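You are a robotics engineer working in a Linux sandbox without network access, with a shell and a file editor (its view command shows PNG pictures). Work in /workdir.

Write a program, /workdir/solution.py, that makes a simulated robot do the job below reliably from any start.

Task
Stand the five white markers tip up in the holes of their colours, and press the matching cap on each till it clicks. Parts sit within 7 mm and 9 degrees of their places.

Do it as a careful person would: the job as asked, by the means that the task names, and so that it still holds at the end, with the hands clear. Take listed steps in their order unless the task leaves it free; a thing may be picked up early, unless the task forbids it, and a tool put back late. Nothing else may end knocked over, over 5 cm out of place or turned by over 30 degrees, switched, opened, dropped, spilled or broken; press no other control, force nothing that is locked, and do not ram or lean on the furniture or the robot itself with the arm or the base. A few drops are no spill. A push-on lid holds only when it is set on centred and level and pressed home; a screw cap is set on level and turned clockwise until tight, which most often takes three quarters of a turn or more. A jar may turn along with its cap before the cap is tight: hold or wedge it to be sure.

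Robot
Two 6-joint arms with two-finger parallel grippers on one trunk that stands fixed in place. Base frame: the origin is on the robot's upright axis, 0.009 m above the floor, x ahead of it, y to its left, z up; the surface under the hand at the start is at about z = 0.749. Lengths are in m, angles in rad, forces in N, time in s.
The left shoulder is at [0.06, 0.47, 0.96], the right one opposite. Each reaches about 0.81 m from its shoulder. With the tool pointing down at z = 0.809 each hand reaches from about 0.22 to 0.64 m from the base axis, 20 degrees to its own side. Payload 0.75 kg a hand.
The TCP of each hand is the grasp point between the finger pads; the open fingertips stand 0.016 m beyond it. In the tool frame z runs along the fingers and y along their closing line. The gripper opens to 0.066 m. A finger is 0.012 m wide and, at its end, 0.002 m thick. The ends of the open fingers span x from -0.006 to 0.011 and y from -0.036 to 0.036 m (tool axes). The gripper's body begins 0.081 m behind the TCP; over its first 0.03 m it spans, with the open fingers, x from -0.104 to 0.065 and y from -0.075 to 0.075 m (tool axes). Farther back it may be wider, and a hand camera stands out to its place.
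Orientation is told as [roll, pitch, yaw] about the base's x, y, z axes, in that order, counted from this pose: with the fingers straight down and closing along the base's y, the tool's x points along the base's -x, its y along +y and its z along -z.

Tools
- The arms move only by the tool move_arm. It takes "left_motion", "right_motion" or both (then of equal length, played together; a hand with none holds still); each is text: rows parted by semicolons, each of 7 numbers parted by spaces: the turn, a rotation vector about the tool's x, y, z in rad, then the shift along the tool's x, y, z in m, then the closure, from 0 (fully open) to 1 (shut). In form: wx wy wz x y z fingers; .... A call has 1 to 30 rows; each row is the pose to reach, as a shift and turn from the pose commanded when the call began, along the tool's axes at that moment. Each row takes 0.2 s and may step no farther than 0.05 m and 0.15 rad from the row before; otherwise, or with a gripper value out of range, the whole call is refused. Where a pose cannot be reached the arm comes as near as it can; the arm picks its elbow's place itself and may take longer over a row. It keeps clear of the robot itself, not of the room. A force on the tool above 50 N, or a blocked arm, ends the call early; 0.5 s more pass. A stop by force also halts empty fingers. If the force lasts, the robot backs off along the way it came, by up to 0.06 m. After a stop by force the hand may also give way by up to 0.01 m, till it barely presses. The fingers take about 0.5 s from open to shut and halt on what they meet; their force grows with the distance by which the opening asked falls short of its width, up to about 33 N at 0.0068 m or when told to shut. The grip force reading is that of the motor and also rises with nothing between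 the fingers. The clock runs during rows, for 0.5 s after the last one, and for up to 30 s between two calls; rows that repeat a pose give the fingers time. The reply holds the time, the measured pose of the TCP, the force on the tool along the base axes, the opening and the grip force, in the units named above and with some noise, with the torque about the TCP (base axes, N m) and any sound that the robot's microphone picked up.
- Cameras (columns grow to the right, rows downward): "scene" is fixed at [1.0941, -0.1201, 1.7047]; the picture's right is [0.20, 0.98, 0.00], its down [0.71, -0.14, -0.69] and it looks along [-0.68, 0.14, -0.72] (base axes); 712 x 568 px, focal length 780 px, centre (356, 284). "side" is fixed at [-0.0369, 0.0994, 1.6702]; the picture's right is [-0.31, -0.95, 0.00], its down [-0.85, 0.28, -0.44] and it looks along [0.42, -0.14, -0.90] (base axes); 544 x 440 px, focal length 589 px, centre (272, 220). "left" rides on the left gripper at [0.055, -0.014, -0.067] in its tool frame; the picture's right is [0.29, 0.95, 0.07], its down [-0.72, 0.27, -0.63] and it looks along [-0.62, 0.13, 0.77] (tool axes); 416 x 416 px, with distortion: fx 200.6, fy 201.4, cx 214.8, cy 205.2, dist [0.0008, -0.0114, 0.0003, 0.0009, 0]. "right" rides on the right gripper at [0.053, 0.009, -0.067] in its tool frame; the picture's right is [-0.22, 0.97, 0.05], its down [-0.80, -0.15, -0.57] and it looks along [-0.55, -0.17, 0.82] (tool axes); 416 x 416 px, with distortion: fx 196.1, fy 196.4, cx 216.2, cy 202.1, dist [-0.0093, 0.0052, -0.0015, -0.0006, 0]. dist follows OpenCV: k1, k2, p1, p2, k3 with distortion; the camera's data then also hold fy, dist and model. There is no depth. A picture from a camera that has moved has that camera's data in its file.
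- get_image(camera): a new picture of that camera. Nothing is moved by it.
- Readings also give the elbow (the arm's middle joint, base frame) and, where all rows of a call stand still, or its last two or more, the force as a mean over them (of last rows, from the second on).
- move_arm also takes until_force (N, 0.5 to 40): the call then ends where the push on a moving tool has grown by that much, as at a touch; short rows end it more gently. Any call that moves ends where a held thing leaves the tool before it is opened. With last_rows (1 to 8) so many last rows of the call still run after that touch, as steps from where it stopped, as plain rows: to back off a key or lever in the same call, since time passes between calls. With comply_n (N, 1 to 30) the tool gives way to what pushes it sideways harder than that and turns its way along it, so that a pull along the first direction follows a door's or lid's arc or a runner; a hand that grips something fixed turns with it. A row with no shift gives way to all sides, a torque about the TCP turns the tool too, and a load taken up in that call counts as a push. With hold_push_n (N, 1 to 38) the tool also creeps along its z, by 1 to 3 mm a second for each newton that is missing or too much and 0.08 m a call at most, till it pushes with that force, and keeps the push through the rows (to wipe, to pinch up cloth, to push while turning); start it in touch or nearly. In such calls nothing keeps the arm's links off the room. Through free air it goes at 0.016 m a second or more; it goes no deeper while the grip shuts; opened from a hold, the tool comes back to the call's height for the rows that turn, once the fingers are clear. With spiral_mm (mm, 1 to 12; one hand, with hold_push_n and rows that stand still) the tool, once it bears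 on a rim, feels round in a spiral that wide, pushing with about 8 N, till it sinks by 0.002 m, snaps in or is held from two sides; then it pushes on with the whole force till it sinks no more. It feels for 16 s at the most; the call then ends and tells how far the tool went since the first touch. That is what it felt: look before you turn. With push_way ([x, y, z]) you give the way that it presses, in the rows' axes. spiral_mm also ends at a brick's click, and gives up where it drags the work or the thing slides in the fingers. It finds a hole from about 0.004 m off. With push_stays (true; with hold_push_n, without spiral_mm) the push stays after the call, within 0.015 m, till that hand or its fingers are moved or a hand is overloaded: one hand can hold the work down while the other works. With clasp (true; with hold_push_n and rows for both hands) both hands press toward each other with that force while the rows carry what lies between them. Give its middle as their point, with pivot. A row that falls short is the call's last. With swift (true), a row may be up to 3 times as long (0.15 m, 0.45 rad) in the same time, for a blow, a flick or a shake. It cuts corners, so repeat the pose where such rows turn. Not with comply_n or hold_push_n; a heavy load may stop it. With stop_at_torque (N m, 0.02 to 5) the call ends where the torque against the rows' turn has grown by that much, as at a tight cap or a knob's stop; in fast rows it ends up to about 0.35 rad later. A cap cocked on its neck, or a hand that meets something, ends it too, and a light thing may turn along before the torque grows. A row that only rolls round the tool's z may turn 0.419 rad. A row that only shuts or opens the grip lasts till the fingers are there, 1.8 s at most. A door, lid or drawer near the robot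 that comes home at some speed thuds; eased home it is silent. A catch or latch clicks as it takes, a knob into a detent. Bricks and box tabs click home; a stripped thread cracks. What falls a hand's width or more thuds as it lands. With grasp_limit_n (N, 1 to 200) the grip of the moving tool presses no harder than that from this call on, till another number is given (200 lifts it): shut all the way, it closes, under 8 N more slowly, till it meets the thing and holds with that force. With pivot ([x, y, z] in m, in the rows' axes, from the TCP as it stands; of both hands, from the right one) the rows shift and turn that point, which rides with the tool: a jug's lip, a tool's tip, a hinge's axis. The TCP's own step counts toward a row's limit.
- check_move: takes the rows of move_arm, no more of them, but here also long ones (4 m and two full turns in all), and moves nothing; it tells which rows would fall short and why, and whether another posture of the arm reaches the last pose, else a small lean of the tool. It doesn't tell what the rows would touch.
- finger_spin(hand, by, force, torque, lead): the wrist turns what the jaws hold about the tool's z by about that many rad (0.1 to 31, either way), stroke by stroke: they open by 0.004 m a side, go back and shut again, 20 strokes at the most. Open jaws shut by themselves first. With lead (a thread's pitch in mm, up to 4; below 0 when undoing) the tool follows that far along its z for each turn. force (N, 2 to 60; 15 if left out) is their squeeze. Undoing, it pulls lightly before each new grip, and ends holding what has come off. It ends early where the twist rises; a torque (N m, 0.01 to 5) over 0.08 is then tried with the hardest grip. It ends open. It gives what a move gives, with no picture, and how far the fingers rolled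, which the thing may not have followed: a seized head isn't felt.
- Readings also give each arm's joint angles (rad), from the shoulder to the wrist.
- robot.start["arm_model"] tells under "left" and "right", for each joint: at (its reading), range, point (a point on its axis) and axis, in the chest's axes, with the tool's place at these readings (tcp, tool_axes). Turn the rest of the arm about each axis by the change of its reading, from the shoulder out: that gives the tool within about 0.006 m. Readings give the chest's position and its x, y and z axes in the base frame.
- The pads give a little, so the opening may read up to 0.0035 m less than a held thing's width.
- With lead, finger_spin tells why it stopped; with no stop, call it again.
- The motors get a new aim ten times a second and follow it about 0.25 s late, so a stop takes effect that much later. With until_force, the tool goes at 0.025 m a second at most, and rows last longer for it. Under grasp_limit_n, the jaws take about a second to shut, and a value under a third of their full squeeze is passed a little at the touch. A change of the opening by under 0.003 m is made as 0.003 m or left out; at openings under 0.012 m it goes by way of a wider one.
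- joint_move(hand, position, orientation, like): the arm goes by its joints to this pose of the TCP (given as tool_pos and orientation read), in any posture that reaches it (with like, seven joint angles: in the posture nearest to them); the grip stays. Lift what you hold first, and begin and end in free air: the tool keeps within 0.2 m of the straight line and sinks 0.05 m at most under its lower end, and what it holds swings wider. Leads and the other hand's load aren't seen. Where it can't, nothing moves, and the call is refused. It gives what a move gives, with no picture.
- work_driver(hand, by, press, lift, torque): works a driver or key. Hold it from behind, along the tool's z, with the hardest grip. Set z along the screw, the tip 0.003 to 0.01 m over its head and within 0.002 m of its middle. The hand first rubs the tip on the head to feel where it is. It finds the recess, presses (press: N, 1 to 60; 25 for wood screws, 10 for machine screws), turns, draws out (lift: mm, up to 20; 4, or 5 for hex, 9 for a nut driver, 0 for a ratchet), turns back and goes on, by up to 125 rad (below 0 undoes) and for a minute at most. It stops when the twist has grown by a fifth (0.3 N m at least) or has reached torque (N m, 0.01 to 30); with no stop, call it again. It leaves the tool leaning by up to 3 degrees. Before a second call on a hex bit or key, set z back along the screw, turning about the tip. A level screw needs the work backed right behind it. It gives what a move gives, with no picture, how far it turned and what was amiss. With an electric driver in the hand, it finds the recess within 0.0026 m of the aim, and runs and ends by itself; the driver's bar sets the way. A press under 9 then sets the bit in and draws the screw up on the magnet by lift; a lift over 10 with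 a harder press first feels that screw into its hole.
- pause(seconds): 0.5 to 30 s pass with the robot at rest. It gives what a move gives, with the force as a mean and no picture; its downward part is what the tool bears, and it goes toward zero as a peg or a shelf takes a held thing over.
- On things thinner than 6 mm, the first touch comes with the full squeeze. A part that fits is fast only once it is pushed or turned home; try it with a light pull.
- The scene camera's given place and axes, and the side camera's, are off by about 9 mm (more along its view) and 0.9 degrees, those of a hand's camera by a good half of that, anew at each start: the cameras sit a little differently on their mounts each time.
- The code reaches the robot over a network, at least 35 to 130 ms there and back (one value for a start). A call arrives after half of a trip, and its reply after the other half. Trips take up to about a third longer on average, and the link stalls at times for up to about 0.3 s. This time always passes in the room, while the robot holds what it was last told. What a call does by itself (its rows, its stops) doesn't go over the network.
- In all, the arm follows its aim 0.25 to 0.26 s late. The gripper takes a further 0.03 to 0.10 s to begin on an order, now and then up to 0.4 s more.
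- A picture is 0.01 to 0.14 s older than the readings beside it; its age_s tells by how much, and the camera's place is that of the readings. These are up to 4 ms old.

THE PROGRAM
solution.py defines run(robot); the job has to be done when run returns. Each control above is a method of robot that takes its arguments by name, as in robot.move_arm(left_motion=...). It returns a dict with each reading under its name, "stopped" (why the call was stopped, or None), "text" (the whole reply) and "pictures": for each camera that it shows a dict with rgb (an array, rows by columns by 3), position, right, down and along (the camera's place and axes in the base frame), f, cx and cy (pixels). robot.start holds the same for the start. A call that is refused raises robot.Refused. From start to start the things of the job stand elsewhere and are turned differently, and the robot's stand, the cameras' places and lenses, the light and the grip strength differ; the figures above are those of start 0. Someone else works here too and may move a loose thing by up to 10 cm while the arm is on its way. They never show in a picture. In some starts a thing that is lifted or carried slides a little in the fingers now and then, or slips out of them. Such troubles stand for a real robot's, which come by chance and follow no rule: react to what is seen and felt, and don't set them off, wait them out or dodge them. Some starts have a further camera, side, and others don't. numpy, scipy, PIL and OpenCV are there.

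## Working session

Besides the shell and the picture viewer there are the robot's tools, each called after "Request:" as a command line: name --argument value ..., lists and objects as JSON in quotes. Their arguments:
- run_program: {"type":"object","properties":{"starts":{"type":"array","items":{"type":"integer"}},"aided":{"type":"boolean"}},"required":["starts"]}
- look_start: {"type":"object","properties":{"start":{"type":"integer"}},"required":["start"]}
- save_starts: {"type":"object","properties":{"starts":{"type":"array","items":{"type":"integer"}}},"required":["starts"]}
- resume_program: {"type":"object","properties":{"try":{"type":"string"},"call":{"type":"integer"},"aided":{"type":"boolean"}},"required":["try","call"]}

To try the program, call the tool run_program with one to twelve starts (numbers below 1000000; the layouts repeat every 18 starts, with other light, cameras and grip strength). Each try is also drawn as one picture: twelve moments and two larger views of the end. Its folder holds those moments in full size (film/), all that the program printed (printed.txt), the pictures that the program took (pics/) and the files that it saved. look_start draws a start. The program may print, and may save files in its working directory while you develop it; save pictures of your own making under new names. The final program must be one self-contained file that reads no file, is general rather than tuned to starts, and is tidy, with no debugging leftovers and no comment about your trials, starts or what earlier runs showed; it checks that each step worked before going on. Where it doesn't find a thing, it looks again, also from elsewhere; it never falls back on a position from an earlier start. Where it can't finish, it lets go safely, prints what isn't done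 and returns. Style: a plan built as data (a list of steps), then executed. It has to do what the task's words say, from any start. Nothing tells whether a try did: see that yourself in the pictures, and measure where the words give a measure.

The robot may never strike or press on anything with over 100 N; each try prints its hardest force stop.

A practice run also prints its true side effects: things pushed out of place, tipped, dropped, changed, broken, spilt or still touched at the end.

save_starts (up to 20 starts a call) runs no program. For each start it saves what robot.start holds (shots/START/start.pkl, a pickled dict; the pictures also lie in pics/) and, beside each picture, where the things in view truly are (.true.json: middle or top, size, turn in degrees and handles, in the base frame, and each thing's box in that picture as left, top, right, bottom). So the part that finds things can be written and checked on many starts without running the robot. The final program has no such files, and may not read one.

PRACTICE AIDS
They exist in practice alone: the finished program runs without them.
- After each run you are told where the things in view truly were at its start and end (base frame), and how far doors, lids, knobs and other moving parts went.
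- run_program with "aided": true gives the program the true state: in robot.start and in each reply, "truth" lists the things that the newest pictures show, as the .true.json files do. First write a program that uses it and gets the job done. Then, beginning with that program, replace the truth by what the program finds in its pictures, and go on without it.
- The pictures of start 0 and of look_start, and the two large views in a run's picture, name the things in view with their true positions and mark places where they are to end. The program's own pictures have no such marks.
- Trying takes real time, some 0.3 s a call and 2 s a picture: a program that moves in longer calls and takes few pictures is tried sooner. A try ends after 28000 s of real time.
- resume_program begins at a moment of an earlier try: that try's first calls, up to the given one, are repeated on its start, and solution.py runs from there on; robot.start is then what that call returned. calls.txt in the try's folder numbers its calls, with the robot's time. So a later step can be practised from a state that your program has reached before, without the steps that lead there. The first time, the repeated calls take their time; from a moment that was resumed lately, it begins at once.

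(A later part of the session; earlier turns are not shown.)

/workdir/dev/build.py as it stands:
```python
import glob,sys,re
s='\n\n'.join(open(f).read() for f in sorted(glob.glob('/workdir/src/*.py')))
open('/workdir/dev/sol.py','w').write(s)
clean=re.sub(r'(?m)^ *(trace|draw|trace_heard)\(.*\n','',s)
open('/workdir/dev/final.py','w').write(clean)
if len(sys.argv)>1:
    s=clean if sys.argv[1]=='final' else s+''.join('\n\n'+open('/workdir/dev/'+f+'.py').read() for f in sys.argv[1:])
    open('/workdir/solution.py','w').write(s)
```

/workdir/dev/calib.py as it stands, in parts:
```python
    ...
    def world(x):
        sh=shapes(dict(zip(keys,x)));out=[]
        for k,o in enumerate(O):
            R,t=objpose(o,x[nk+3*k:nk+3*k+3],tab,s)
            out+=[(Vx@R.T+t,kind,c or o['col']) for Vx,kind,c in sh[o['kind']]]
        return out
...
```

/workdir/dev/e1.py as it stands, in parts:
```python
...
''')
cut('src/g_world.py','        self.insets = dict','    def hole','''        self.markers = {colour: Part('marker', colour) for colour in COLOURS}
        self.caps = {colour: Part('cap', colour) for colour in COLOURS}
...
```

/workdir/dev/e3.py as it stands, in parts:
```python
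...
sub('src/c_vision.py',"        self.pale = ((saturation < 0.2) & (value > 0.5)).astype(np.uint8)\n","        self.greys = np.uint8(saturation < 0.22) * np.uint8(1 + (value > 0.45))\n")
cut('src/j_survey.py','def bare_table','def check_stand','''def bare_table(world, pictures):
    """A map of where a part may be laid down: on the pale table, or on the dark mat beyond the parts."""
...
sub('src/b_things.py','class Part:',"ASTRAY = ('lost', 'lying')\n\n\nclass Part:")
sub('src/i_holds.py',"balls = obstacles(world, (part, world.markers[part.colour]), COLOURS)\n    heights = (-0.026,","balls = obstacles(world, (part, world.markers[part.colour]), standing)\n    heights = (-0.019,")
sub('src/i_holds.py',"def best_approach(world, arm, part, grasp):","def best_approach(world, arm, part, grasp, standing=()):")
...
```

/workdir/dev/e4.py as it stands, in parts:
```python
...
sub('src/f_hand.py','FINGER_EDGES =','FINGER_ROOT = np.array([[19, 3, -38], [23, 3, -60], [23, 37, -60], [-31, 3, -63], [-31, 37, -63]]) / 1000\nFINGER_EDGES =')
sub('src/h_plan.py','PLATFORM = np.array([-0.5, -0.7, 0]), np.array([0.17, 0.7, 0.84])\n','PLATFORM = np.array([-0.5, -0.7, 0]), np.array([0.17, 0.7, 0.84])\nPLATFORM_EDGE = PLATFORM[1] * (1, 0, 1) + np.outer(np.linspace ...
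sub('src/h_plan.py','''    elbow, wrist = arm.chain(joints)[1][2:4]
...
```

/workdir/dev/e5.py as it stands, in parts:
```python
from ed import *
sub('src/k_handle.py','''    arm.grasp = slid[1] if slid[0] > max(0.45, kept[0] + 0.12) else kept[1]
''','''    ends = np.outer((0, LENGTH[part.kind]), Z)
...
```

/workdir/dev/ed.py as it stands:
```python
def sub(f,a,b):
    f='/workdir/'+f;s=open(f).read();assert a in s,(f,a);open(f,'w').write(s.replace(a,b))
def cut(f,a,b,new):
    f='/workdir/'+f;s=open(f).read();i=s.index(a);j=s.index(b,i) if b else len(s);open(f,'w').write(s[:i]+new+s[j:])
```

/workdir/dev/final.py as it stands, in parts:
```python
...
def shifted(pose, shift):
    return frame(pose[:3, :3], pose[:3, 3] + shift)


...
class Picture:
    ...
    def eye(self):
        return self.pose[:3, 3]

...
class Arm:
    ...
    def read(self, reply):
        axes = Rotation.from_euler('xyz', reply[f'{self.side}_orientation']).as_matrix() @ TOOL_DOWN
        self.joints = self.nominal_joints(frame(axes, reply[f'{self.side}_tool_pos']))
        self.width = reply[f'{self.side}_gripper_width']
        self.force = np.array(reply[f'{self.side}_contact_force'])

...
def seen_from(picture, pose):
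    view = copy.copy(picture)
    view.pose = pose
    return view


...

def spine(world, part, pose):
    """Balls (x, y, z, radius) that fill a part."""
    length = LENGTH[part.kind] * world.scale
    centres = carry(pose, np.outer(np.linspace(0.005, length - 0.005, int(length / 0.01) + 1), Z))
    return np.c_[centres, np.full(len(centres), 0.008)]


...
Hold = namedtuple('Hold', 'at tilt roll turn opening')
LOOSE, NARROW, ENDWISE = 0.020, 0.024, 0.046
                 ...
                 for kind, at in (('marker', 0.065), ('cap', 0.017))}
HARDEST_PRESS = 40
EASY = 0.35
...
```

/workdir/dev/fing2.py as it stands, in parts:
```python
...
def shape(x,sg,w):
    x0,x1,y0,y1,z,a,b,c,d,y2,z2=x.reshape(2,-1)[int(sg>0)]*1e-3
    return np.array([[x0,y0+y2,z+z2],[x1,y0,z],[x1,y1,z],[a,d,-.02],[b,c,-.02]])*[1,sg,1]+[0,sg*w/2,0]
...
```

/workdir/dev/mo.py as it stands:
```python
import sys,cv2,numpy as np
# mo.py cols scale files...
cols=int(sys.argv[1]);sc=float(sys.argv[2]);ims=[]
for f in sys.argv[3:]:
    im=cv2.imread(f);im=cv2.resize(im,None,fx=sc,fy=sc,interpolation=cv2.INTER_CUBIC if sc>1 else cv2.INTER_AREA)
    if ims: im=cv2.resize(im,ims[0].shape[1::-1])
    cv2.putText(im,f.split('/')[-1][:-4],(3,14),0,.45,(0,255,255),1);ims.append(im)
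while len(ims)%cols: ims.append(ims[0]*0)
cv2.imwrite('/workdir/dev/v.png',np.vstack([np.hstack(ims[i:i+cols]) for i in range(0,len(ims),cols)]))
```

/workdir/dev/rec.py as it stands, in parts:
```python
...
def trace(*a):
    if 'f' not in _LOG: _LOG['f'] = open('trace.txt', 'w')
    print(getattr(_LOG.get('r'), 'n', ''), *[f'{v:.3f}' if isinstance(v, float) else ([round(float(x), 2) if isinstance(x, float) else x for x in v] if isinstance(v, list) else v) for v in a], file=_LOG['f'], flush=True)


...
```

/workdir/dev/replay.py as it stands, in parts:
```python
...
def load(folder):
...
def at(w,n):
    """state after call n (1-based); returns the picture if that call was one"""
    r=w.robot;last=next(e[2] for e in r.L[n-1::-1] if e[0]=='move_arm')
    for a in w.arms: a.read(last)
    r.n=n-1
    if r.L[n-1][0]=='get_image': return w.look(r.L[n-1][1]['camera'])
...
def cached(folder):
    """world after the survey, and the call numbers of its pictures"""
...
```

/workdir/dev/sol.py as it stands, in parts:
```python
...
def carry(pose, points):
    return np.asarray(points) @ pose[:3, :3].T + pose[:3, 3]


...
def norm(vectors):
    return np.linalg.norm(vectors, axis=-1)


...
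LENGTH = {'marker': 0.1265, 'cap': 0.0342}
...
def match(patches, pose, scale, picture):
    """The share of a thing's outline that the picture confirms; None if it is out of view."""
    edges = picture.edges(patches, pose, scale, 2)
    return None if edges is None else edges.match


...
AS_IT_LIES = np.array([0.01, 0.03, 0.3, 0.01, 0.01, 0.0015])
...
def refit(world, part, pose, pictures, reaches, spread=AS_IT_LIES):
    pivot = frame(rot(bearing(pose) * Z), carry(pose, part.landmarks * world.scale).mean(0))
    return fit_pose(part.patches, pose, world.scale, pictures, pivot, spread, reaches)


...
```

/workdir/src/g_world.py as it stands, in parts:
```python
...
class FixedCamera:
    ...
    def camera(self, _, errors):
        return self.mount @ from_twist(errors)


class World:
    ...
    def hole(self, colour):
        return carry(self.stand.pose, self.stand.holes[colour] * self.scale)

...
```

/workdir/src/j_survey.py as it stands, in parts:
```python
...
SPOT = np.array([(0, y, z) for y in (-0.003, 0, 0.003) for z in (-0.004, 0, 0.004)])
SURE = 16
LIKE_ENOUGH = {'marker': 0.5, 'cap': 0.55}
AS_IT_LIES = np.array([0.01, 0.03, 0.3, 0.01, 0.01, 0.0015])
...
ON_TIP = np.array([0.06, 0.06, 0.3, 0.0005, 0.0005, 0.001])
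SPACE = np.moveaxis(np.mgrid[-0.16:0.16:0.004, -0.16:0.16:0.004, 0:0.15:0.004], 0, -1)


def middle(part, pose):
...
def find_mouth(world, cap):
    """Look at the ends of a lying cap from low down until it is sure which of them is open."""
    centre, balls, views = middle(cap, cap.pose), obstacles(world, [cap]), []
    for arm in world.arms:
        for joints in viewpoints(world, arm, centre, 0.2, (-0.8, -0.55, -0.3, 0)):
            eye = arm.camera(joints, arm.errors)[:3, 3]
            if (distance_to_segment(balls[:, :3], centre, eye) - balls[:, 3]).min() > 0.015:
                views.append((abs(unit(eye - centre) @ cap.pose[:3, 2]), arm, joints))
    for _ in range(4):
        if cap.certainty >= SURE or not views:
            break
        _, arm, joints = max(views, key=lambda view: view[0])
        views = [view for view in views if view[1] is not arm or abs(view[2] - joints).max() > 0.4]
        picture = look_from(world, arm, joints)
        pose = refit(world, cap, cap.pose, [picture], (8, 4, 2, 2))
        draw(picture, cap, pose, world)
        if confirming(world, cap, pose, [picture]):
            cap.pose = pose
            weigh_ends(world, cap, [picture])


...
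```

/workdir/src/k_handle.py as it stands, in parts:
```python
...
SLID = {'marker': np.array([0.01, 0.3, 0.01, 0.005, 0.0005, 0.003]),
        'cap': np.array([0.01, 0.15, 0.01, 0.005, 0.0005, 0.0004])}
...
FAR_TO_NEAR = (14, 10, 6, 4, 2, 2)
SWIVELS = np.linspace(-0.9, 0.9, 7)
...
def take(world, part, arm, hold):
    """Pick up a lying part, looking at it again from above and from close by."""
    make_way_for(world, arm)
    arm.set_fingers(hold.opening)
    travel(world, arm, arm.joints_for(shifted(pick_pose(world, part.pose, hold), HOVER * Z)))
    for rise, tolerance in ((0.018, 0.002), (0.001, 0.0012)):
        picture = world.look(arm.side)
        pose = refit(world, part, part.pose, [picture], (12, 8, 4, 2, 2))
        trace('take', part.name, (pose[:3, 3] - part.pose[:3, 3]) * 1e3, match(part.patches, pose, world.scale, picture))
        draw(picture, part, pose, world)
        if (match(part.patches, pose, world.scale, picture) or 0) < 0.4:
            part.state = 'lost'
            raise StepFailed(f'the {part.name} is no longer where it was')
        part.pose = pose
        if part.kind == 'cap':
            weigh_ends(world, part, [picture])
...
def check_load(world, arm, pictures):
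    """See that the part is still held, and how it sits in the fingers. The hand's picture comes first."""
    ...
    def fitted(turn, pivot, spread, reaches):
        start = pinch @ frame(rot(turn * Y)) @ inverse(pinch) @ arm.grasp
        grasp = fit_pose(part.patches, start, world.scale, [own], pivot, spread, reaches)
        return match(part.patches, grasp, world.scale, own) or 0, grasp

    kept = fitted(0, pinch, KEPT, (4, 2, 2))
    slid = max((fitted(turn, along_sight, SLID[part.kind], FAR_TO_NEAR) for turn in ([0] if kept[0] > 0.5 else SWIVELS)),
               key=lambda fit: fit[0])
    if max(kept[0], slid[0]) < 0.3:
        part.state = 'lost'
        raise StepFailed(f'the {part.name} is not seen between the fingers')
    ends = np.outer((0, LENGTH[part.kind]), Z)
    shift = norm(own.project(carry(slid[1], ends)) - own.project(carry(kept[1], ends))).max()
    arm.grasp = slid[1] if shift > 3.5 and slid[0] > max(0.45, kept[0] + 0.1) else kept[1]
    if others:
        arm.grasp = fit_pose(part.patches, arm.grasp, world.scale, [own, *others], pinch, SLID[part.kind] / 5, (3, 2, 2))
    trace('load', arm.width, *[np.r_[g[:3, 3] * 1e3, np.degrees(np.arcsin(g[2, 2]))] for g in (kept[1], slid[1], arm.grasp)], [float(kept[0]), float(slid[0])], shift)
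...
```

Request:
run_program --starts '[229,230,231,232]'

```text
start 229: the program ran to its end; ended at 762 s after 553 calls; force stops 0; side effects: none; picture: runs/026_start229/film.png
truly, at the start (base frame, m): marker stand middle [0.367, -0.252, 0.787], turned -177.0 degrees; red brush marker middle [0.366, 0.153, 0.772], turned 75.0 degrees; orange brush marker middle [0.285, -0.011, 0.772], turned -172.0 degrees; green brush marker middle [0.37, 0.231, 0.772], turned -93.0 degrees; blue brush marker middle [0.38, -0.19, 0.772], turned -90.0 degrees; purple brush marker middle [0.372, -0.106, 0.772], turned 96.0 degrees; red marker cap middle [0.342, 0.271, 0.772], turned -43.0 degrees; orange marker cap middle [0.426, 0.087, 0.772], turned -14.0 degrees; green marker cap middle [0.335, -0.032, 0.772], turned -76.0 degrees; blue marker cap middle [0.384, 0.017, 0.772], turned -112.0 degrees; purple marker cap middle [0.365, 0.057, 0.772], turned 29.0 degrees; white thumb nut middle [0.289, -0.442, 0.797], turned -96.0 degrees; runner cover middle [0.288, -0.444, 0.783], turned -96.0 degrees; refill middle [0.289, -0.439, 0.777], turned -96.0 degrees; purple runner middle [0.288, -0.444, 0.784], turned -96.0 degrees
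truly, at the end (base frame, m): marker stand middle [0.367, -0.252, 0.787], turned -177.0 degrees; red brush marker middle [0.442, -0.248, 0.834], turned 1.0 degrees; orange brush marker middle [0.405, -0.25, 0.834], turned 2.0 degrees; green brush marker middle [0.368, -0.252, 0.834], turned 3.0 degrees; blue brush marker middle [0.329, -0.253, 0.834], turned 1.0 degrees; purple brush marker middle [0.292, -0.256, 0.834], turned -168.0 degrees; red marker cap middle [0.442, -0.248, 0.883], turned -97.0 degrees; orange marker cap middle [0.405, -0.25, 0.883], turned -89.0 degrees; green marker cap middle [0.368, -0.252, 0.883], turned -141.0 degrees; blue marker cap middle [0.329, -0.253, 0.883], turned -123.0 degrees; purple marker cap middle [0.292, -0.256, 0.883], turned -113.0 degrees; white thumb nut middle [0.289, -0.442, 0.797], turned -96.0 degrees; runner cover middle [0.288, -0.444, 0.783], turned -96.0 degrees; refill middle [0.289, -0.439, 0.777], turned -96.0 degrees; purple runner middle [0.288, -0.444, 0.784], turned -96.0 degrees; cassette middle [0.461, -0.457, 0.773], turned -50.0 degrees
All five markers stand in their holes, capped.

start 230: the program ran to its end; ended at 722 s after 516 calls; force stops 0; side effects: none; picture: runs/026_start230/film.png
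truly, at the start (base frame, m): marker stand middle [0.424, 0.137, 0.778], turned 84.0 degrees; red brush marker middle [0.445, -0.02, 0.763], turned -91.0 degrees; orange brush marker middle [0.435, 0.346, 0.763], turned -105.0 degrees; green brush marker middle [0.342, 0.13, 0.763], turned 175.0 degrees; blue brush marker middle [0.442, 0.268, 0.763], turned -88.0 degrees; purple brush marker middle [0.417, -0.063, 0.763], turned -95.0 degrees; red marker cap middle [0.518, -0.143, 0.763], turned 120.0 degrees; orange marker cap middle [0.334, 0.343, 0.763], turned -98.0 degrees; green marker cap middle [0.431, 0.444, 0.763], turned -86.0 degrees; blue marker cap middle [0.53, -0.068, 0.763], turned -90.0 degrees; purple marker cap middle [0.326, 0.259, 0.763], turned -159.0 degrees; white thumb nut middle [0.386, -0.332, 0.784], turned -94.0 degrees; runner cover middle [0.386, -0.334, 0.771], turned -94.0 degrees; refill middle [0.386, -0.33, 0.767], turned -94.0 degrees; purple runner middle [0.386, -0.334, 0.773], turned -94.0 degrees; cassette middle [0.521, -0.345, 0.764], turned -50.0 degrees
truly, at the end (base frame, m): marker stand middle [0.424, 0.136, 0.778], turned 84.0 degrees; red brush marker middle [0.416, 0.061, 0.825], turned -98.0 degrees; orange brush marker middle [0.421, 0.098, 0.825], turned -98.0 degrees; green brush marker middle [0.425, 0.136, 0.825], turned -97.0 degrees; blue brush marker middle [0.428, 0.173, 0.825], turned -96.0 degrees; purple brush marker middle [0.433, 0.211, 0.825], turned -88.0 degrees; red marker cap middle [0.417, 0.061, 0.875], turned -166.0 degrees; orange marker cap middle [0.421, 0.098, 0.875], turned 176.0 degrees; green marker cap middle [0.425, 0.136, 0.875], turned 171.0 degrees; blue marker cap middle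 [0.428, 0.173, 0.875], turned 174.0 degrees; purple marker cap middle [0.433, 0.211, 0.875], turned -130.0 degrees; white thumb nut middle [0.386, -0.332, 0.784], turned -94.0 degrees; runner cover middle [0.386, -0.334, 0.771], turned -94.0 degrees; refill middle [0.386, -0.33, 0.767], turned -94.0 degrees; purple runner middle [0.386, -0.334, 0.773], turned -94.0 degrees; cassette middle [0.521, -0.345, 0.764], turned -50.0 degrees
All five markers stand in their holes, capped.

start 231: the program ran to its end; ended at 714 s after 495 calls; force stops 0; side effects: none; picture: runs/026_start231/film.png
truly, at the start (base frame, m): marker stand middle [0.43, 0.049, 0.786], turned -89.0 degrees; red brush marker middle [0.371, -0.222, 0.77], turned 97.0 degrees; orange brush marker middle [0.315, 0.147, 0.77], turned -102.0 degrees; green brush marker middle [0.371, 0.238, 0.77], turned 71.0 degrees; blue brush marker middle [0.303, -0.104, 0.77], turned 85.0 degrees; purple brush marker middle [0.312, -0.014, 0.77], turned -11.0 degrees; red marker cap middle [0.455, 0.201, 0.77], turned -100.0 degrees; orange marker cap middle [0.416, -0.115, 0.77], turned 105.0 degrees; green marker cap middle [0.324, -0.167, 0.77], turned 176.0 degrees; blue marker cap middle [0.428, 0.313, 0.77], turned 126.0 degrees; purple marker cap middle [0.262, -0.01, 0.77], turned 38.0 degrees; white thumb nut middle [0.284, -0.396, 0.79], turned -38.0 degrees; runner cover middle [0.286, -0.397, 0.778], turned -38.0 degrees; refill middle [0.282, -0.395, 0.773], turned -38.0 degrees; clear tape runner middle [0.634, -0.209, 0.776], turned -93.0 degrees; purple runner middle [0.286, -0.397, 0.779], turned -38.0 degrees
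truly, at the end (base frame, m): marker stand middle [0.43, 0.049, 0.786], turned -89.0 degrees; red brush marker middle [0.43, 0.127, 0.834], turned -56.0 degrees; orange brush marker middle [0.429, 0.089, 0.834], turned -94.0 degrees; green brush marker middle [0.43, 0.049, 0.834], turned -89.0 degrees; blue brush marker middle [0.431, 0.01, 0.834], turned -94.0 degrees; purple brush marker middle [0.432, -0.028, 0.834], turned -94.0 degrees; red marker cap middle [0.43, 0.127, 0.885], turned 138.0 degrees; orange marker cap middle [0.429, 0.089, 0.885], turned -167.0 degrees; green marker cap middle [0.43, 0.049, 0.885], turned -171.0 degrees; blue marker cap middle [0.431, 0.01, 0.885], turned -157.0 degrees; purple marker cap middle [0.432, -0.028, 0.885], turned -153.0 degrees; white thumb nut middle [0.284, -0.396, 0.79], turned -38.0 degrees; runner cover middle [0.286, -0.397, 0.778], turned -38.0 degrees; refill middle [0.282, -0.395, 0.773], turned -38.0 degrees; purple runner middle [0.286, -0.397, 0.779], turned -38.0 degrees; cassette middle [0.416, -0.5, 0.771], turned -43.0 degrees
truly, parts that move: tape runner roller turns from 0 (shut) to 360 (open) degrees: 0 at the start, 0 to 0 on the way, 0 at the end
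All five markers stand in their holes, capped.

start 232: the program ran to its end; ended at 612 s after 461 calls; force stops 0; side effects: none; picture: runs/026_start232/film.png
truly, at the start (base frame, m): marker stand middle [0.454, 0.049, 0.79], turned -94.0 degrees; red brush marker middle [0.413, 0.199, 0.774], turned -85.0 degrees; orange brush marker middle [0.339, 0.244, 0.774], turned 89.0 degrees; green brush marker middle [0.424, -0.091, 0.774], turned -88.0 degrees; blue brush marker middle [0.425, -0.13, 0.774], turned -89.0 degrees; purple brush marker middle [0.383, 0.093, 0.774], turned -9.0 degrees; red marker cap middle [0.31, -0.084, 0.774], turned 61.0 degrees; orange marker cap middle [0.436, 0.26, 0.774], turned 1.0 degrees; green marker cap middle [0.333, 0.015, 0.774], turned 44.0 degrees; blue marker cap middle [0.285, 0.051, 0.774], turned -45.0 degrees; purple marker cap middle [0.354, -0.211, 0.774], turned -57.0 degrees; white thumb nut middle [0.338, -0.423, 0.798], turned -65.0 degrees; runner cover middle [0.339, -0.425, 0.784], turned -65.0 degrees; refill middle [0.336, -0.421, 0.779], turned -65.0 degrees; cassette middle [0.459, -0.398, 0.775], turned -111.0 degrees; purple runner middle [0.339, -0.425, 0.786], turned -65.0 degrees
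truly, at the end (base frame, m): marker stand middle [0.454, 0.049, 0.79], turned -94.0 degrees; red brush marker middle [0.46, 0.127, 0.838], turned -95.0 degrees; orange brush marker middle [0.458, 0.087, 0.838], turned -92.0 degrees; green brush marker middle [0.454, 0.048, 0.838], turned -87.0 degrees; blue brush marker middle [0.452, 0.01, 0.838], turned -95.0 degrees; purple brush marker middle [0.449, -0.029, 0.838], turned -96.0 degrees; red marker cap middle [0.46, 0.127, 0.889], turned -176.0 degrees; orange marker cap middle [0.458, 0.087, 0.889], turned 167.0 degrees; green marker cap middle [0.454, 0.048, 0.889], turned 172.0 degrees; blue marker cap middle [0.452, 0.01, 0.889], turned 177.0 degrees; purple marker cap middle [0.449, -0.029, 0.889], turned 175.0 degrees; white thumb nut middle [0.338, -0.423, 0.798], turned -65.0 degrees; runner cover middle [0.339, -0.425, 0.784], turned -65.0 degrees; refill middle [0.336, -0.421, 0.779], turned -65.0 degrees; purple runner middle [0.339, -0.425, 0.786], turned -65.0 degrees; cassette middle [0.459, -0.398, 0.775], turned -111.0 degrees
Trying to stand the purple marker in its hole: something is in the way of the left hand.
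All five markers stand in their holes, capped.
```

```bash
cd /workdir && python dev/rep.py 026
```

```text
== 026_start229
  slid 152 stand the red marker [ 2.7 -0.1  1.5  0.2] [0.5 0.9] 8.908
   cal 13 13 probes 1111311111 down 33 34 33 33 35 snaps 8 4 8 4 4 cov 1.0 1.0 1.0 1.0 1.0 | 291probeF14 351endsr23 437lean0.57 469lean0.44 534lean0.58
== 026_start230
   cal 13 13 probes 1511111111 down 30 35 33 34 34 snaps 8 8 8 8 4 cov 1.0 1.0 1.0 1.0 1.0 | 65idgm0.52 112idgm0.5
== 026_start231
  slid 198 stand the blue marker [ 0.5  0.1 -0.5 -7. ] [0.7 0.9] 20.610
   cal 13 13 probes 1212111111 down 34 34 34 33 34 snaps 16 12 12 16 16 cov 1.0 1.0 1.0 0.0 1.0 1.0 | 196grippedF20 259hole0.70
== 026_start232
   216 FAILED stand the purple marker in its hole something is in the way of the left hand
  slid 228 stand the purple marker [-0.3  0.2  0.2 -0.7] [0.7 0.8] 3.929
   cal 13 12 probes 11160111111 down 33 34 33 34 34 snaps 12 16 20 16 16 cov 1.0 1.0 1.0 1.0 1.0 |
```

```bash
cd /workdir; grep "identify" runs/026_start230/trace.txt | head -20 | cut -c1-150; grep -E "^(19[0-9]|2[0-2][0-9]) " runs/026_start232/trace.txt | cut -c1-220; echo; grep -E "^(1[6-9][0-9]) " runs/026_start232/trace.txt | cut -c1-220;  grep -B6 -A3 "^196 " runs/026_start231/trace.txt | cut -c1-220
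```

```text
64 identify red marker [0.9, 0.69, 0.38, 0] []
64 identify orange marker [0.88, 0.68] []
64 identify green marker [0.85, 0.64] []
64 identify blue marker [0.86, 0.22, 0.6] []
64 identify purple marker [0.88, 0.63, 0.5, 0.56, 0] []
64 identify red cap [0.82, 0.25, -0.42, -0.32, 0.32, -0.92] []
64 identify orange cap [0.81, 0.3, 0.29, 0.31, -0.61, 0] []
64 identify green cap [0.91, 0.19] []
64 identify blue cap [0.94, 0.2, 0.13, -0.37, -0.04, -0.43] []
64 identify purple cap [0.94, -0.2, -0.4, -0.21, -0.43, -0.13] []
65 identify green marker [0.52] []
65 identify blue marker [] []
112 identify orange marker [] []
112 identify green marker [0.5] []
112 identify blue marker [] []
112 identify orange cap [0.32, 0] []
193 identify orange marker [] []
193 identify green marker [] []
193 identify blue marker [] []
219 identify blue marker [] []
190 probe [ 1.1  1.  -1.1] [-4.6 -8.3  6. ]
192 load 0.014 [ 50.3  -0.   32.2 -24.6] [ 50.4   0.1  31.8 -23.9] [ 50.3  -0.   32.2 -24.6] [0.83, 0.81] 1.780
200 probe [ 0.3 -1.  -5.4] [-1.6 -3.4  2.5]
201 down 33.514 [-2.2 -6.1  2.1]
205 lean [ -0.2  -0.2 -39. ] [-0.9 -0.2 57.3] [0.98]
205 lined [-0.   0.1  0. ] 0.937
205 STEP stand the purple marker in its hole
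206 stand [-0.4 -0.3  0. ] [0.82]
206 identify purple marker [] []
206 plan purple marker -0.722 right (0.052, 0.42, -0.1, 0, 0.024) [1.0, 0.85, 0.72, 1.0, 0.85, 0.72] ('left', (0.035, 0.35, -0.24, 3.141592653589793, 0.024), array([344.2,  64.6, 769.2]))
211 take purple marker [ 0.1 -0.3  0.3] 0.871
214 take purple marker [-0.3  0.3  0.6] 0.913
216 FAILED stand the purple marker in its hole something is in the way of the left hand
217 STEP stand the purple marker in its hole
218 stand [-0.  0.  0.] [0.83]
218 identify purple marker [] []
218 identify blue cap [] []
218 plan purple marker -0.722 right (0.052, 0.42, -0.1, 0, 0.024) [1.0, 0.85, 0.72, 1.0, 0.85, 0.72] ('left', (0.035, 0.35, -0.24, 3.141592653589793, 0.024), array([343.9,  64.7, 769.2]))
220 take purple marker [0.5 0.1 0.1] 0.753
223 take purple marker [-1.  -0.1  0.4] 0.936
226 gripped 0.016 [-2.3  4.9  3.1] [ 2.2 -1.1 13.5] [-31.1  -1.2   1.2] [53.8  0.1 19.7]
228 load 0.016 [-31.2   0.1   1.2  20.1] [-31.5   0.3   1.4  19.4] [-31.5   0.3   1.4  19.4] [0.73, 0.84] 3.929

160 load 0.014 [ 50.3  -0.   32.3 -24.7] [ 50.3   0.1  31.9 -24.1] [ 50.3  -0.   32.3 -24.7] [0.82, 0.8] 1.655
168 probe [ 0.8 -1.1 -2.8] [-1.4 -2.2  1.4]
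171 load 0.014 [ 50.3  -0.   32.3 -24.7] [ 50.3   0.   32.  -24.2] [ 50.3  -0.   32.3 -24.7] [0.84, 0.83] 1.302
176 probe [ 0.3 -0.5 -3.2] [-0.7 -1.5  1. ]
178 load 0.014 [ 50.2  -0.   32.3 -24.7] [ 50.3   0.   32.1 -24.3] [ 50.2  -0.   32.3 -24.7] [0.84, 0.83] 1.216
181 probe [ 0.4  1.6 -0.7] [-0.5 -0.9  2.8]
183 load 0.014 [ 50.2  -0.1  32.3 -24.7] [ 50.3  -0.   32.  -24.2] [ 50.2  -0.1  32.3 -24.7] [0.83, 0.84] 1.264
186 probe [ 0.9  0.8 -0.7] [-0.5 -1.6  5.5]
188 load 0.014 [ 50.3  -0.   32.3 -24.7] [ 50.3   0.   32.  -24.2] [ 50.3  -0.   32.3 -24.7] [0.81, 0.82] 1.210
190 probe [ 1.1  1.  -1.1] [-4.6 -8.3  6. ]
192 load 0.014 [ 50.3  -0.   32.2 -24.6] [ 50.4   0.1  31.8 -23.9] [ 50.3  -0.   32.2 -24.6] [0.83, 0.81] 1.780
177 STEP stand the blue marker in its hole
178 stand [-0. -0.  0.] [0.87]
178 identify purple cap [] []
178 plan blue marker -0.850 left (0.052, 0.42, 0.1, 0, 0.024) [1.0, 0.85, 0.72, 1.0, 0.85, 0.72] ('right', (0.035, 0, 0, 0, 0.024), array([ 254.3, -118.7,  766. ]))
184 take blue marker [-0.5  1.3 -2.3] 0.859
188 take blue marker [-1.4  0.4 -2. ] 0.875
196 gripped 0.014 [-2.3 -5.  19.1] [ 1.5 -0.9 11.7] [36.9 -0.9 12.9] [-57.3   0.1  -2. ]
198 load 0.014 [36.7 -0.7 12.9 -2. ] [37.2 -0.6 12.4 -9. ] [37.2 -0.6 12.4 -9. ] [0.72, 0.95] 20.610
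204 plan blue marker 1.000 right (0.052, 0.42, 0, 0, 0.024) [1.0, 0.85, 0.72, 1.0, 0.85, 0.72] None
206 take blue marker [-2.2  0.6 -0.1] 0.985
```

```bash
cd /workdir && grep -n -A4 "^def refit" src_ctx5_before_stray/j_survey.py; grep -n "AS_IT_LIES =\|ON_TABLE =" src_ctx5_before_stray/*.py; cat > dev/t_take.py <<'EOF'
import re,glob,sys,numpy as np
np.set_printoptions(precision=1,suppress=True,linewidth=200)
R=[]
for f in sorted(sum((glob.glob(f'/workdir/runs/{p}*/trace.txt') for p in sys.argv[1:]),[])):
    tk=[];plan=''
    for l in open(f):
        t=l.split()
        v=lambda:[np.array(x.split(),float) for x in re.findall(r'\[(.*?)\]',l)]
        if t[1]=='plan': plan=l;tk=[]
        if t[1]=='take': tk.append(v()[0]);kind=t[3]
        if t[1]=='gripped':
            mv='None' not in plan
            hold=re.findall(r'\(([-0-9., e]+)\)',plan)[1 if mv else 0]
            R.append((f.split('/')[-2],t[0],kind,mv,tk[0][2],tk[1][2],v()[0][2],np.linalg.norm(v()[0]),hold))
for kind in('marker','cap'):
  for mv in(False,True):
    A=np.array([r[4:8] for r in R if r[2]==kind and r[3]==mv]);z=A[:,0]+A[:,1]
    print(kind,mv,len(A),'z1',np.percentile(A[:,0],[0,5,50,95,100]),'ztot',np.percentile(z,[0,5,50,95,100]),'Fz',np.percentile(A[:,2],[0,5,50,95,100]),'corr %.2f'%np.corrcoef(z,A[:,2])[0,1])
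for r in R:
    if r[7]>13 or abs(r[4]+r[5])>3: print(*r[:7],r[8][:30])
EOF
python dev/t_take.py 018 019 026; python - <<'EOF'
import sys; sys.path.insert(0,'/workdir/dev')
from replay import *
S,L=load('/workdir/runs/026_start232')
for n in range(211,219):
    e=L[n-1]
    if e[0]=='move_arm': print(n,np.array(e[2]['left_tool_pos'])*1e3,e[2]['left_contact_force'],e[2]['left_gripper_width'])
EOF
rm -f dev/v.png; python dev/mo.py 4 0.55 runs/026_start232/d0211* runs/026_start232/d0214* runs/026_start232/d0220* runs/026_start232/d0223* runs/026_start231/d0184* runs/026_start231/d0188* runs/026_start231/d0198* runs/026_start232/d0171*
```

```text
101:def refit(world, part, pose, pictures, reaches):
102-    pivot = frame(pose[:3, :3], carry(pose, part.landmarks * world.scale).mean(0))
103-    return fit_pose(part.patches, pose, world.scale, pictures, pivot, (0.3, 0.03, 0.01, 0.0015, 0.01, 0.01), reaches)
104-
105-
src_ctx5_before_stray/d_find.py:4:ON_TABLE = np.array([0.02, 0.02, 0.3, 0.01, 0.01, 0.001])
marker False 121 z1 [-0.7 -0.6  0.   1.   2.6] ztot [-1.1 -0.7  0.1  1.5  4.4] Fz [-0.8 -0.4  2.   5.9 37.9] corr -0.08
marker True 52 z1 [-2.4 -2.  -0.   0.6  1.1] ztot [-4.3 -2.9  0.   0.7  1. ] Fz [-1.4 -0.7  2.   8.9 19.1] corr -0.70
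cap False 120 z1 [-1.2 -0.7  0.2  0.6  1.4] ztot [-2.5 -1.1  0.4  1.1  2.6] Fz [-1.7 -0.4  2.   7.2 13.2] corr -0.36
cap True 46 z1 [-1.3 -1.   0.   0.7  0.8] ztot [-2.8 -1.9  0.2  1.   1.2] Fz [-0.8 -0.4  2.1  6.2  9.4] corr -0.15
018_start202 74 marker True -2.3 -0.9 6.6 0.035, 0, 0, 0, 0.024
018_start202 160 marker False 2.4 2.0 -0.2 0.052, 0.42, -0.1, 0, 0.024
018_start204 258 cap False -0.1 -0.3 13.2 0.019, 0.3, 0, 0, 0.024
019_start213 234 marker True -2.4 -0.6 16.5 0.035, 0, 0, 0, 0.024
019_start216 105 marker False -0.6 0.1 37.9 0.052, 0.42, 0, 0, 0.024
026_start231 196 marker True -2.3 -2.0 19.1 0.035, 0, 0, 0, 0.024
212 [373.5  68.5 797.3] [-2.2, 4.3, 2.2] 0.0244
213 [375.4  62.  799.8] [1.4, -1.8, -2.6] 0.0244
215 [377.3  58.8 795.7] [-4.3, 6.6, 14.4] 0.0239
216 [377.2  58.8 795.5] [-3.9, 4.2, 20.3] 0.0239
217 [363.1  43.9 840.7] [0.9, -0.6, -2.7] 0.0244
```

View /workdir/dev/v.png

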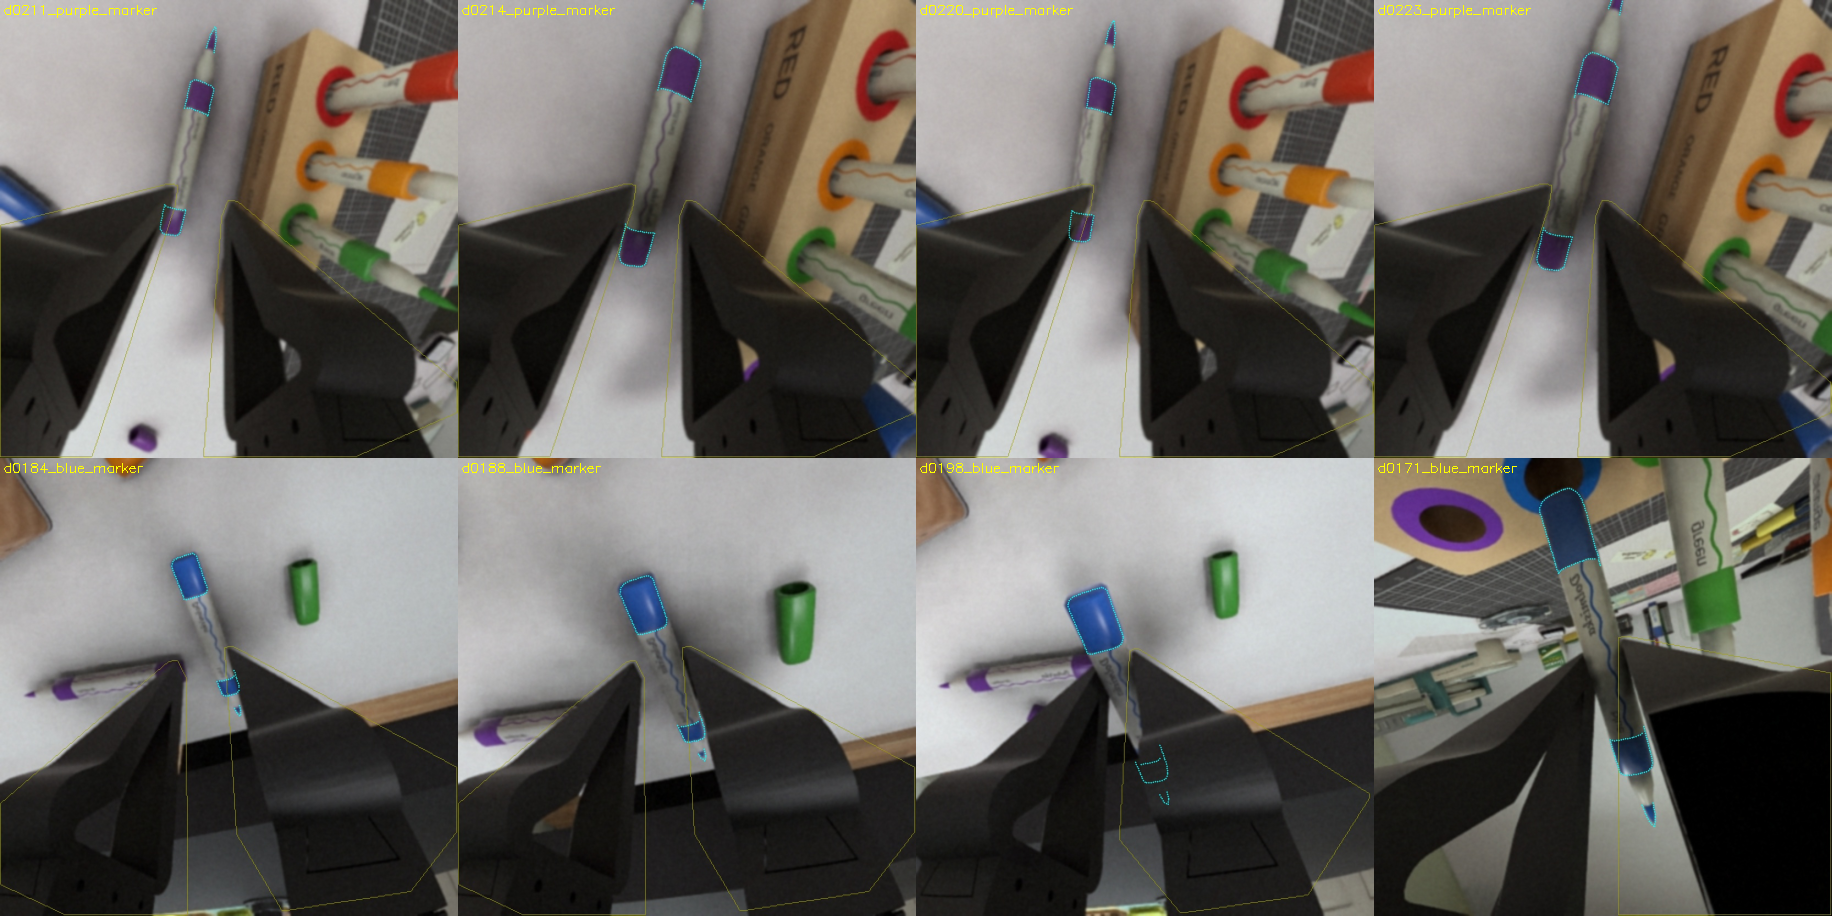

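```bash
cd /workdir/dev && cat > t_slope.py <<'EOF'
from replay import *
import re
PRI={'now':AS_IT_LIES,'s.01':(0.01,0.01,.3,.01,.01,.0015),'s.005':(0.01,0.005,.3,.01,.01,.0015),'s.005z.7':(0.01,0.005,.3,.01,.01,.0007),'s.003z.4':(0.01,0.003,.3,.01,.01,.0004)}
out=[]
for folder in sys.argv[2:]:
    w,_=cached(folder);seen={}
    for l in open(folder+'/trace.txt'):
        t=l.split()
        if t[1]=='take' and t[-1]!='None' and float(t[-1])>.6: seen.setdefault(t[2]+' '+t[3],[]).append(int(t[0]))
    for p in w.parts:
        P=[at(w,n) for n in seen[p.name][:2]];row=[]
        if (match(p.patches,refit(w,p,p.pose,P[:1],(12,8,4,2,2)),w.scale,P[0]) or 0)<.6: continue
        for k,s in PRI.items():
            pose=p.pose
            for q in P: pose=refit(w,p,pose,[q],(12,8,4,2,2),np.array(s))
            row.append([(carry(pose,.3*LENGTH[p.kind]*Z)-carry(p.pose,.3*LENGTH[p.kind]*Z))[2]*1e3,pose[2,2]*57.3,match(p.patches,pose,w.scale,P[-1]),p.pose[2,2]*57.3])
        out.append((p.kind,row))
pickle.dump(out,open(sys.argv[1],'wb'))
EOF
(python t_slope.py /tmp/a.pkl ../runs/026_start{229,230,231,232} ../runs/019_start213 & python t_slope.py /tmp/b.pkl ../runs/018_start{200,201,202,203,204}; wait) ; python - <<'EOF'
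import pickle,numpy as np
np.set_printoptions(precision=2,suppress=True,linewidth=200)
o=pickle.load(open('/tmp/a.pkl','rb'))+pickle.load(open('/tmp/b.pkl','rb'))
for k in('marker','cap'):
    A=np.array([r for kk,r in o if kk==k]);print(k,len(A),'survey slope',np.percentile(A[:,0,3],[0,10,50,90,100]))
    for i in range(A.shape[1]): print(i,*[np.percentile(A[:,i,j],[0,10,50,90,100]) for j in range(3)])
EOF
```

```text
marker 50 survey slope [-0.73 -0.48 -0.1   0.13  0.52]
0 [-2.93 -1.09  0.03  0.7   1.11] [-1.13 -0.89 -0.03  0.93  2.17] [0.82 0.9  0.92 0.96 0.97]
1 [-1.18 -0.63  0.07  0.69  1.13] [-0.96 -0.49 -0.08  0.45  0.72] [0.82 0.89 0.92 0.96 0.97]
2 [-0.66 -0.6   0.07  0.67  1.15] [-0.71 -0.53 -0.09  0.18  0.57] [0.81 0.9  0.92 0.96 0.97]
3 [-0.65 -0.4   0.07  0.57  1.09] [-0.7  -0.52 -0.08  0.17  0.57] [0.81 0.89 0.92 0.96 0.97]
4 [-0.56 -0.25  0.08  0.5   0.89] [-0.65 -0.5  -0.07  0.15  0.54] [0.81 0.89 0.92 0.96 0.97]
cap 50 survey slope [-1.8  -0.87  0.22  0.83  1.77]
0 [-2.68 -1.11  0.22  1.09  1.58] [-1.35 -0.71  0.31  1.08  2.11] [0.   0.95 1.   1.   1.  ]
1 [-2.84 -1.06  0.23  1.22  1.85] [-1.68 -0.78  0.24  0.86  1.81] [0.   0.94 1.   1.   1.  ]
2 [-2.86 -1.06  0.25  1.26  1.88] [-1.77 -0.85  0.23  0.83  1.78] [0.   0.96 1.   1.   1.  ]
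3 [-0.56 -0.31  0.1   0.48  0.63] [-1.77 -0.86  0.23  0.83  1.79] [0.   0.95 1.   1.   1.  ]
4 [-0.17 -0.11  0.04  0.16  0.3 ] [-1.79 -0.87  0.22  0.83  1.78] [0.   0.95 1.   1.   1.  ]
```

```bash
cd /workdir && cat > /tmp/e.py <<'EOF'
import sys; sys.path.insert(0,'/workdir/dev')
from ed import *
sub('src/k_handle.py','refit(world, part, part.pose, [picture], (12, 8, 4, 2, 2))','refit(world, part, part.pose, [picture], (12, 8, 4, 2, 2), SAME_HEIGHT)')
sub('src/j_survey.py','refit(world, cap, cap.pose, [picture], (8, 4, 2, 2))','refit(world, cap, cap.pose, [picture], (8, 4, 2, 2), SAME_HEIGHT)')
sub('src/j_survey.py','AS_IT_LIES = ','''
# How far a fit may turn a part about x, y and z, and shift it along them.
SAME_HEIGHT = np.array([0.01, 0.006, 0.3, 0.01, 0.01, 0.0008])
AS_IT_LIES = ''')
sub('src/j_survey.py','''SPACE = np.moveaxis(np.mgrid[-0.16:0.16:0.004, -0.16:0.16:0.004, 0:0.15:0.004], 0, -1)
''','')
sub('src/j_survey.py','''SURE = 16
''','''SPACE = np.moveaxis(np.mgrid[-0.16:0.16:0.004, -0.16:0.16:0.004, 0:0.15:0.004], 0, -1)
SURE = 16
''')
EOF
grep -q SAME_HEIGHT src/j_survey.py || python /tmp/e.py; python dev/build.py; awk 'length>120 {print FNR": "$0}' dev/final.py; grep -n "SAME_HEIGHT" src/*
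```

```text
855:     moved = np.array([camera.camera(joints, camera.errors + nudge) @ back for nudge in 1e-6 * np.eye(len(camera.errors))])
933:     for height, elbow, steepness in [(0, 0, 1), *itertools.product((0.1, 0.2, 0.35, 0.5, 0.7), (0, 0.7, -0.5), (3, 12))]:
1008: UPRIGHT_HOLDS = {kind: [Hold(at, tilt, 0, turn, NARROW) for tilt in (-0.7, 0.6) for turn in np.radians(range(0, 360, 15))]
1027:     return hold._replace(tilt=np.clip(np.arctan(ahead / (across or 1e-9)), -0.9, 0.6), roll=0, turn=np.pi * (across > 0))
1184:     apart = min(norm(thing.pose[:2, 3] - pose[:2, 3]) for thing in (world.stand, *world.parts) if thing.pose is not None)
1391:     unseen = [part for part in world.parts if part.state == 'lying' and not confirming(world, part, part.pose, pictures)]
1507:     slid = max((fitted(turn, along_sight, SLID[part.kind], FAR_TO_NEAR) for turn in ([0] if kept[0] > 0.5 else SWIVELS)),
1516:         arm.grasp = fit_pose(part.patches, arm.grasp, world.scale, [own, *others], pinch, SLID[part.kind] / 5, (3, 2, 2))
1652:     check_load(world, arm, [picture] + [seen_from(other, shifted(other.pose, hole - world.hole(colour))) for other in others])
src/j_survey.py:9:SAME_HEIGHT = np.array([0.01, 0.006, 0.3, 0.01, 0.01, 0.0008])
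src/j_survey.py:217:        pose = refit(world, cap, cap.pose, [picture], (8, 4, 2, 2), SAME_HEIGHT)
src/k_handle.py:25:        pose = refit(world, part, part.pose, [picture], (12, 8, 4, 2, 2), SAME_HEIGHT)
```

```bash
cd /workdir && cat > /tmp/e.py <<'EOF'
import sys; sys.path.insert(0,'/workdir/dev')
from ed import *
sub('src/g_world.py','''    moved = np.array([camera.camera(joints, camera.errors + nudge) @ back for nudge in 1e-6 * np.eye(len(camera.errors))])
''','''    nudged = camera.errors + 1e-6 * np.eye(len(camera.errors))
    moved = np.array([camera.camera(joints, errors) @ back for errors in nudged])
''')
sub('src/h_plan.py','[(0, 0, 1), *itertools.product((0.1, 0.2, 0.35, 0.5, 0.7), (0, 0.7, -0.5), (3, 12))]:','HUMPS:')
sub('src/h_plan.py','''

def spine(''','''HUMPS = [(0, 0, 1), *itertools.product((0.1, 0.2, 0.35, 0.5, 0.7), (0, 0.7, -0.5), (3, 12))]


def spine(''')
cut('src/i_holds.py','UPRIGHT_HOLDS =','HARDEST_PRESS =','''UPRIGHT_HOLDS = {
    kind: [Hold(at, tilt, 0, turn, NARROW) for tilt in (-0.7, 0.6) for turn in np.radians(range(0, 360, 15))]
    for kind, at in (('marker', 0.065), ('cap', 0.017))
}
''')
sub('src/i_holds.py','''    return hold._replace(tilt=np.clip(np.arctan(ahead / (across or 1e-9)), -0.9, 0.6), roll=0, turn=np.pi * (across > 0))
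''','''    tilt = np.clip(np.arctan(ahead / (across or 1e-9)), -0.9, 0.6)
    return hold._replace(tilt=tilt, roll=0, turn=np.pi * (across > 0))
''')
sub('src/j_survey.py','for thing in (world.stand, *world.parts) if thing.pose is not None)','for thing in (world.stand, *world.parts)\n                if thing.pose is not None)')
sub('src/j_survey.py',"unseen = [part for part in world.parts if part.state","unseen = [part for part in world.parts\n              if part.state")
cut('src/k_handle.py','    slid = max((','    if max(kept[0]','''    turns = [0] if kept[0] > 0.5 else SWIVELS
    slid = max((fitted(turn, along_sight, SLID[part.kind], FAR_TO_NEAR) for turn in turns), key=lambda fit: fit[0])
''')
sub('src/k_handle.py','[own, *others], pinch, SLID[part.kind] / 5, (3, 2, 2))','[own, *others],\n                             pinch, SLID[part.kind] / 5, (3, 2, 2))')
sub('src/k_handle.py','''    check_load(world, arm, [picture] + [seen_from(other, shifted(other.pose, hole - world.hole(colour))) for other in others])
''','''    others = [seen_from(other, shifted(other.pose, hole - world.hole(colour))) for other in others]
    check_load(world, arm, [picture, *others])
''')
EOF
python /tmp/e.py; python dev/build.py rec m1; awk 'length>120 {print FNR": "$0}' dev/final.py; sed -n 1,12p src/h_plan.py; cat > dev/lint.py <<'EOF'
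import ast,re,builtins,symtable
s=open('/workdir/dev/final.py').read();t=ast.parse(s)
top=symtable.symtable(s,'f','exec');G={x.get_name() for x in top.get_symbols() if x.is_assigned() or x.is_imported() or x.is_namespace()}
loads={n.id for n in ast.walk(t) if isinstance(n,ast.Name) and isinstance(n.ctx,ast.Load)}
print('unused globals',G-loads-{'run'})
def walk(tb):
    for x in tb.get_symbols():
        if x.is_global() and x.is_referenced() and x.get_name() not in G and not hasattr(builtins,x.get_name()): print('undefined',tb.get_name(),x.get_name())
    for c in tb.get_children(): walk(c)
walk(top)
for f in ast.walk(t):
    if isinstance(f,ast.FunctionDef):
        L={n.id for n in ast.walk(f) if isinstance(n,ast.Name) and isinstance(n.ctx,ast.Load)}
        S={n.id for n in ast.walk(f) if isinstance(n,ast.Name) and isinstance(n.ctx,ast.Store)}|{a.arg for a in f.args.args}
        if S-L-{'_','self'}: print('unused in',f.name,S-L-{'_','self'})
        if S&G: print('shadows',f.name,S&G)
A={n.attr for n in ast.walk(t) if isinstance(n,ast.Attribute) and isinstance(n.ctx,ast.Load)}
print('unused attrs',({n.attr for n in ast.walk(t) if isinstance(n,ast.Attribute)}|{f.name for c in t.body if isinstance(c,ast.ClassDef) for f in c.body if isinstance(f,ast.FunctionDef)})-A)
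EOF
python dev/lint.py; python -c "import solution"
```

```text
# ---------------------------------------------------------------- room to move

PLATFORM = np.array([-0.5, -0.7, 0]), np.array([0.17, 0.7, 0.84])
PLATFORM_EDGE = PLATFORM[1] * (1, 0, 1) + np.outer(np.linspace(-0.2, 0.2, 41), Y)
VIEW_RAY = unit(np.array([-0.33, 0, 0.95]))
STAND_TOP = np.array([(x, y, 0) for x in np.linspace(-0.5, 0.5, 27) for y in np.linspace(-0.5, 0.5, 7)])
HUMPS = [(0, 0, 1), *itertools.product((0.1, 0.2, 0.35, 0.5, 0.7), (0, 0.7, -0.5), (3, 12))]


def spine(world, part, pose):
    """Balls (x, y, z, radius) that fill a part."""
    length = LENGTH[part.kind] * world.scale
unused globals set()
shadows rot {'turn'}
shadows frame {'at'}
shadows distance_to_segment {'along'}
shadows solid {'z'}
shadows lying_pose {'middle'}
shadows sloping_pose {'along'}
shadows barrel_is_white {'along'}
shadows sight_stand {'at'}
shadows hand_axes {'tilt', 'roll'}
shadows viewpoints {'tilt', 'roll'}
shadows laying_hold {'tilt'}
shadows upright_pose {'at'}
shadows best_approach {'turn'}
shadows free_places {'middle', 'turn'}
shadows check_load {'turn'}
shadows __init__ {'kind'}
shadows __init__ {'at'}
shadows project {'y', 'x'}
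shadows adjust {'y', 'turn', 'x'}
shadows fitted {'turn'}
unused attrs {'__init__'}
```

```bash
cd /workdir && sed -i -E 's/\balong\(/in_line(/g; s/\bmiddle\(/middle_of(/g' src/*.py && python dev/build.py rec m1 && python dev/lint.py | grep -v shadows; awk 'length>120 {print FNR": "$0}' dev/final.py; python -c "import solution"; df -h /workdir | tail -1
```

```text
unused globals set()
unused attrs {'__init__'}
/dev/vda        252G  7.0G   75G   9% /
```

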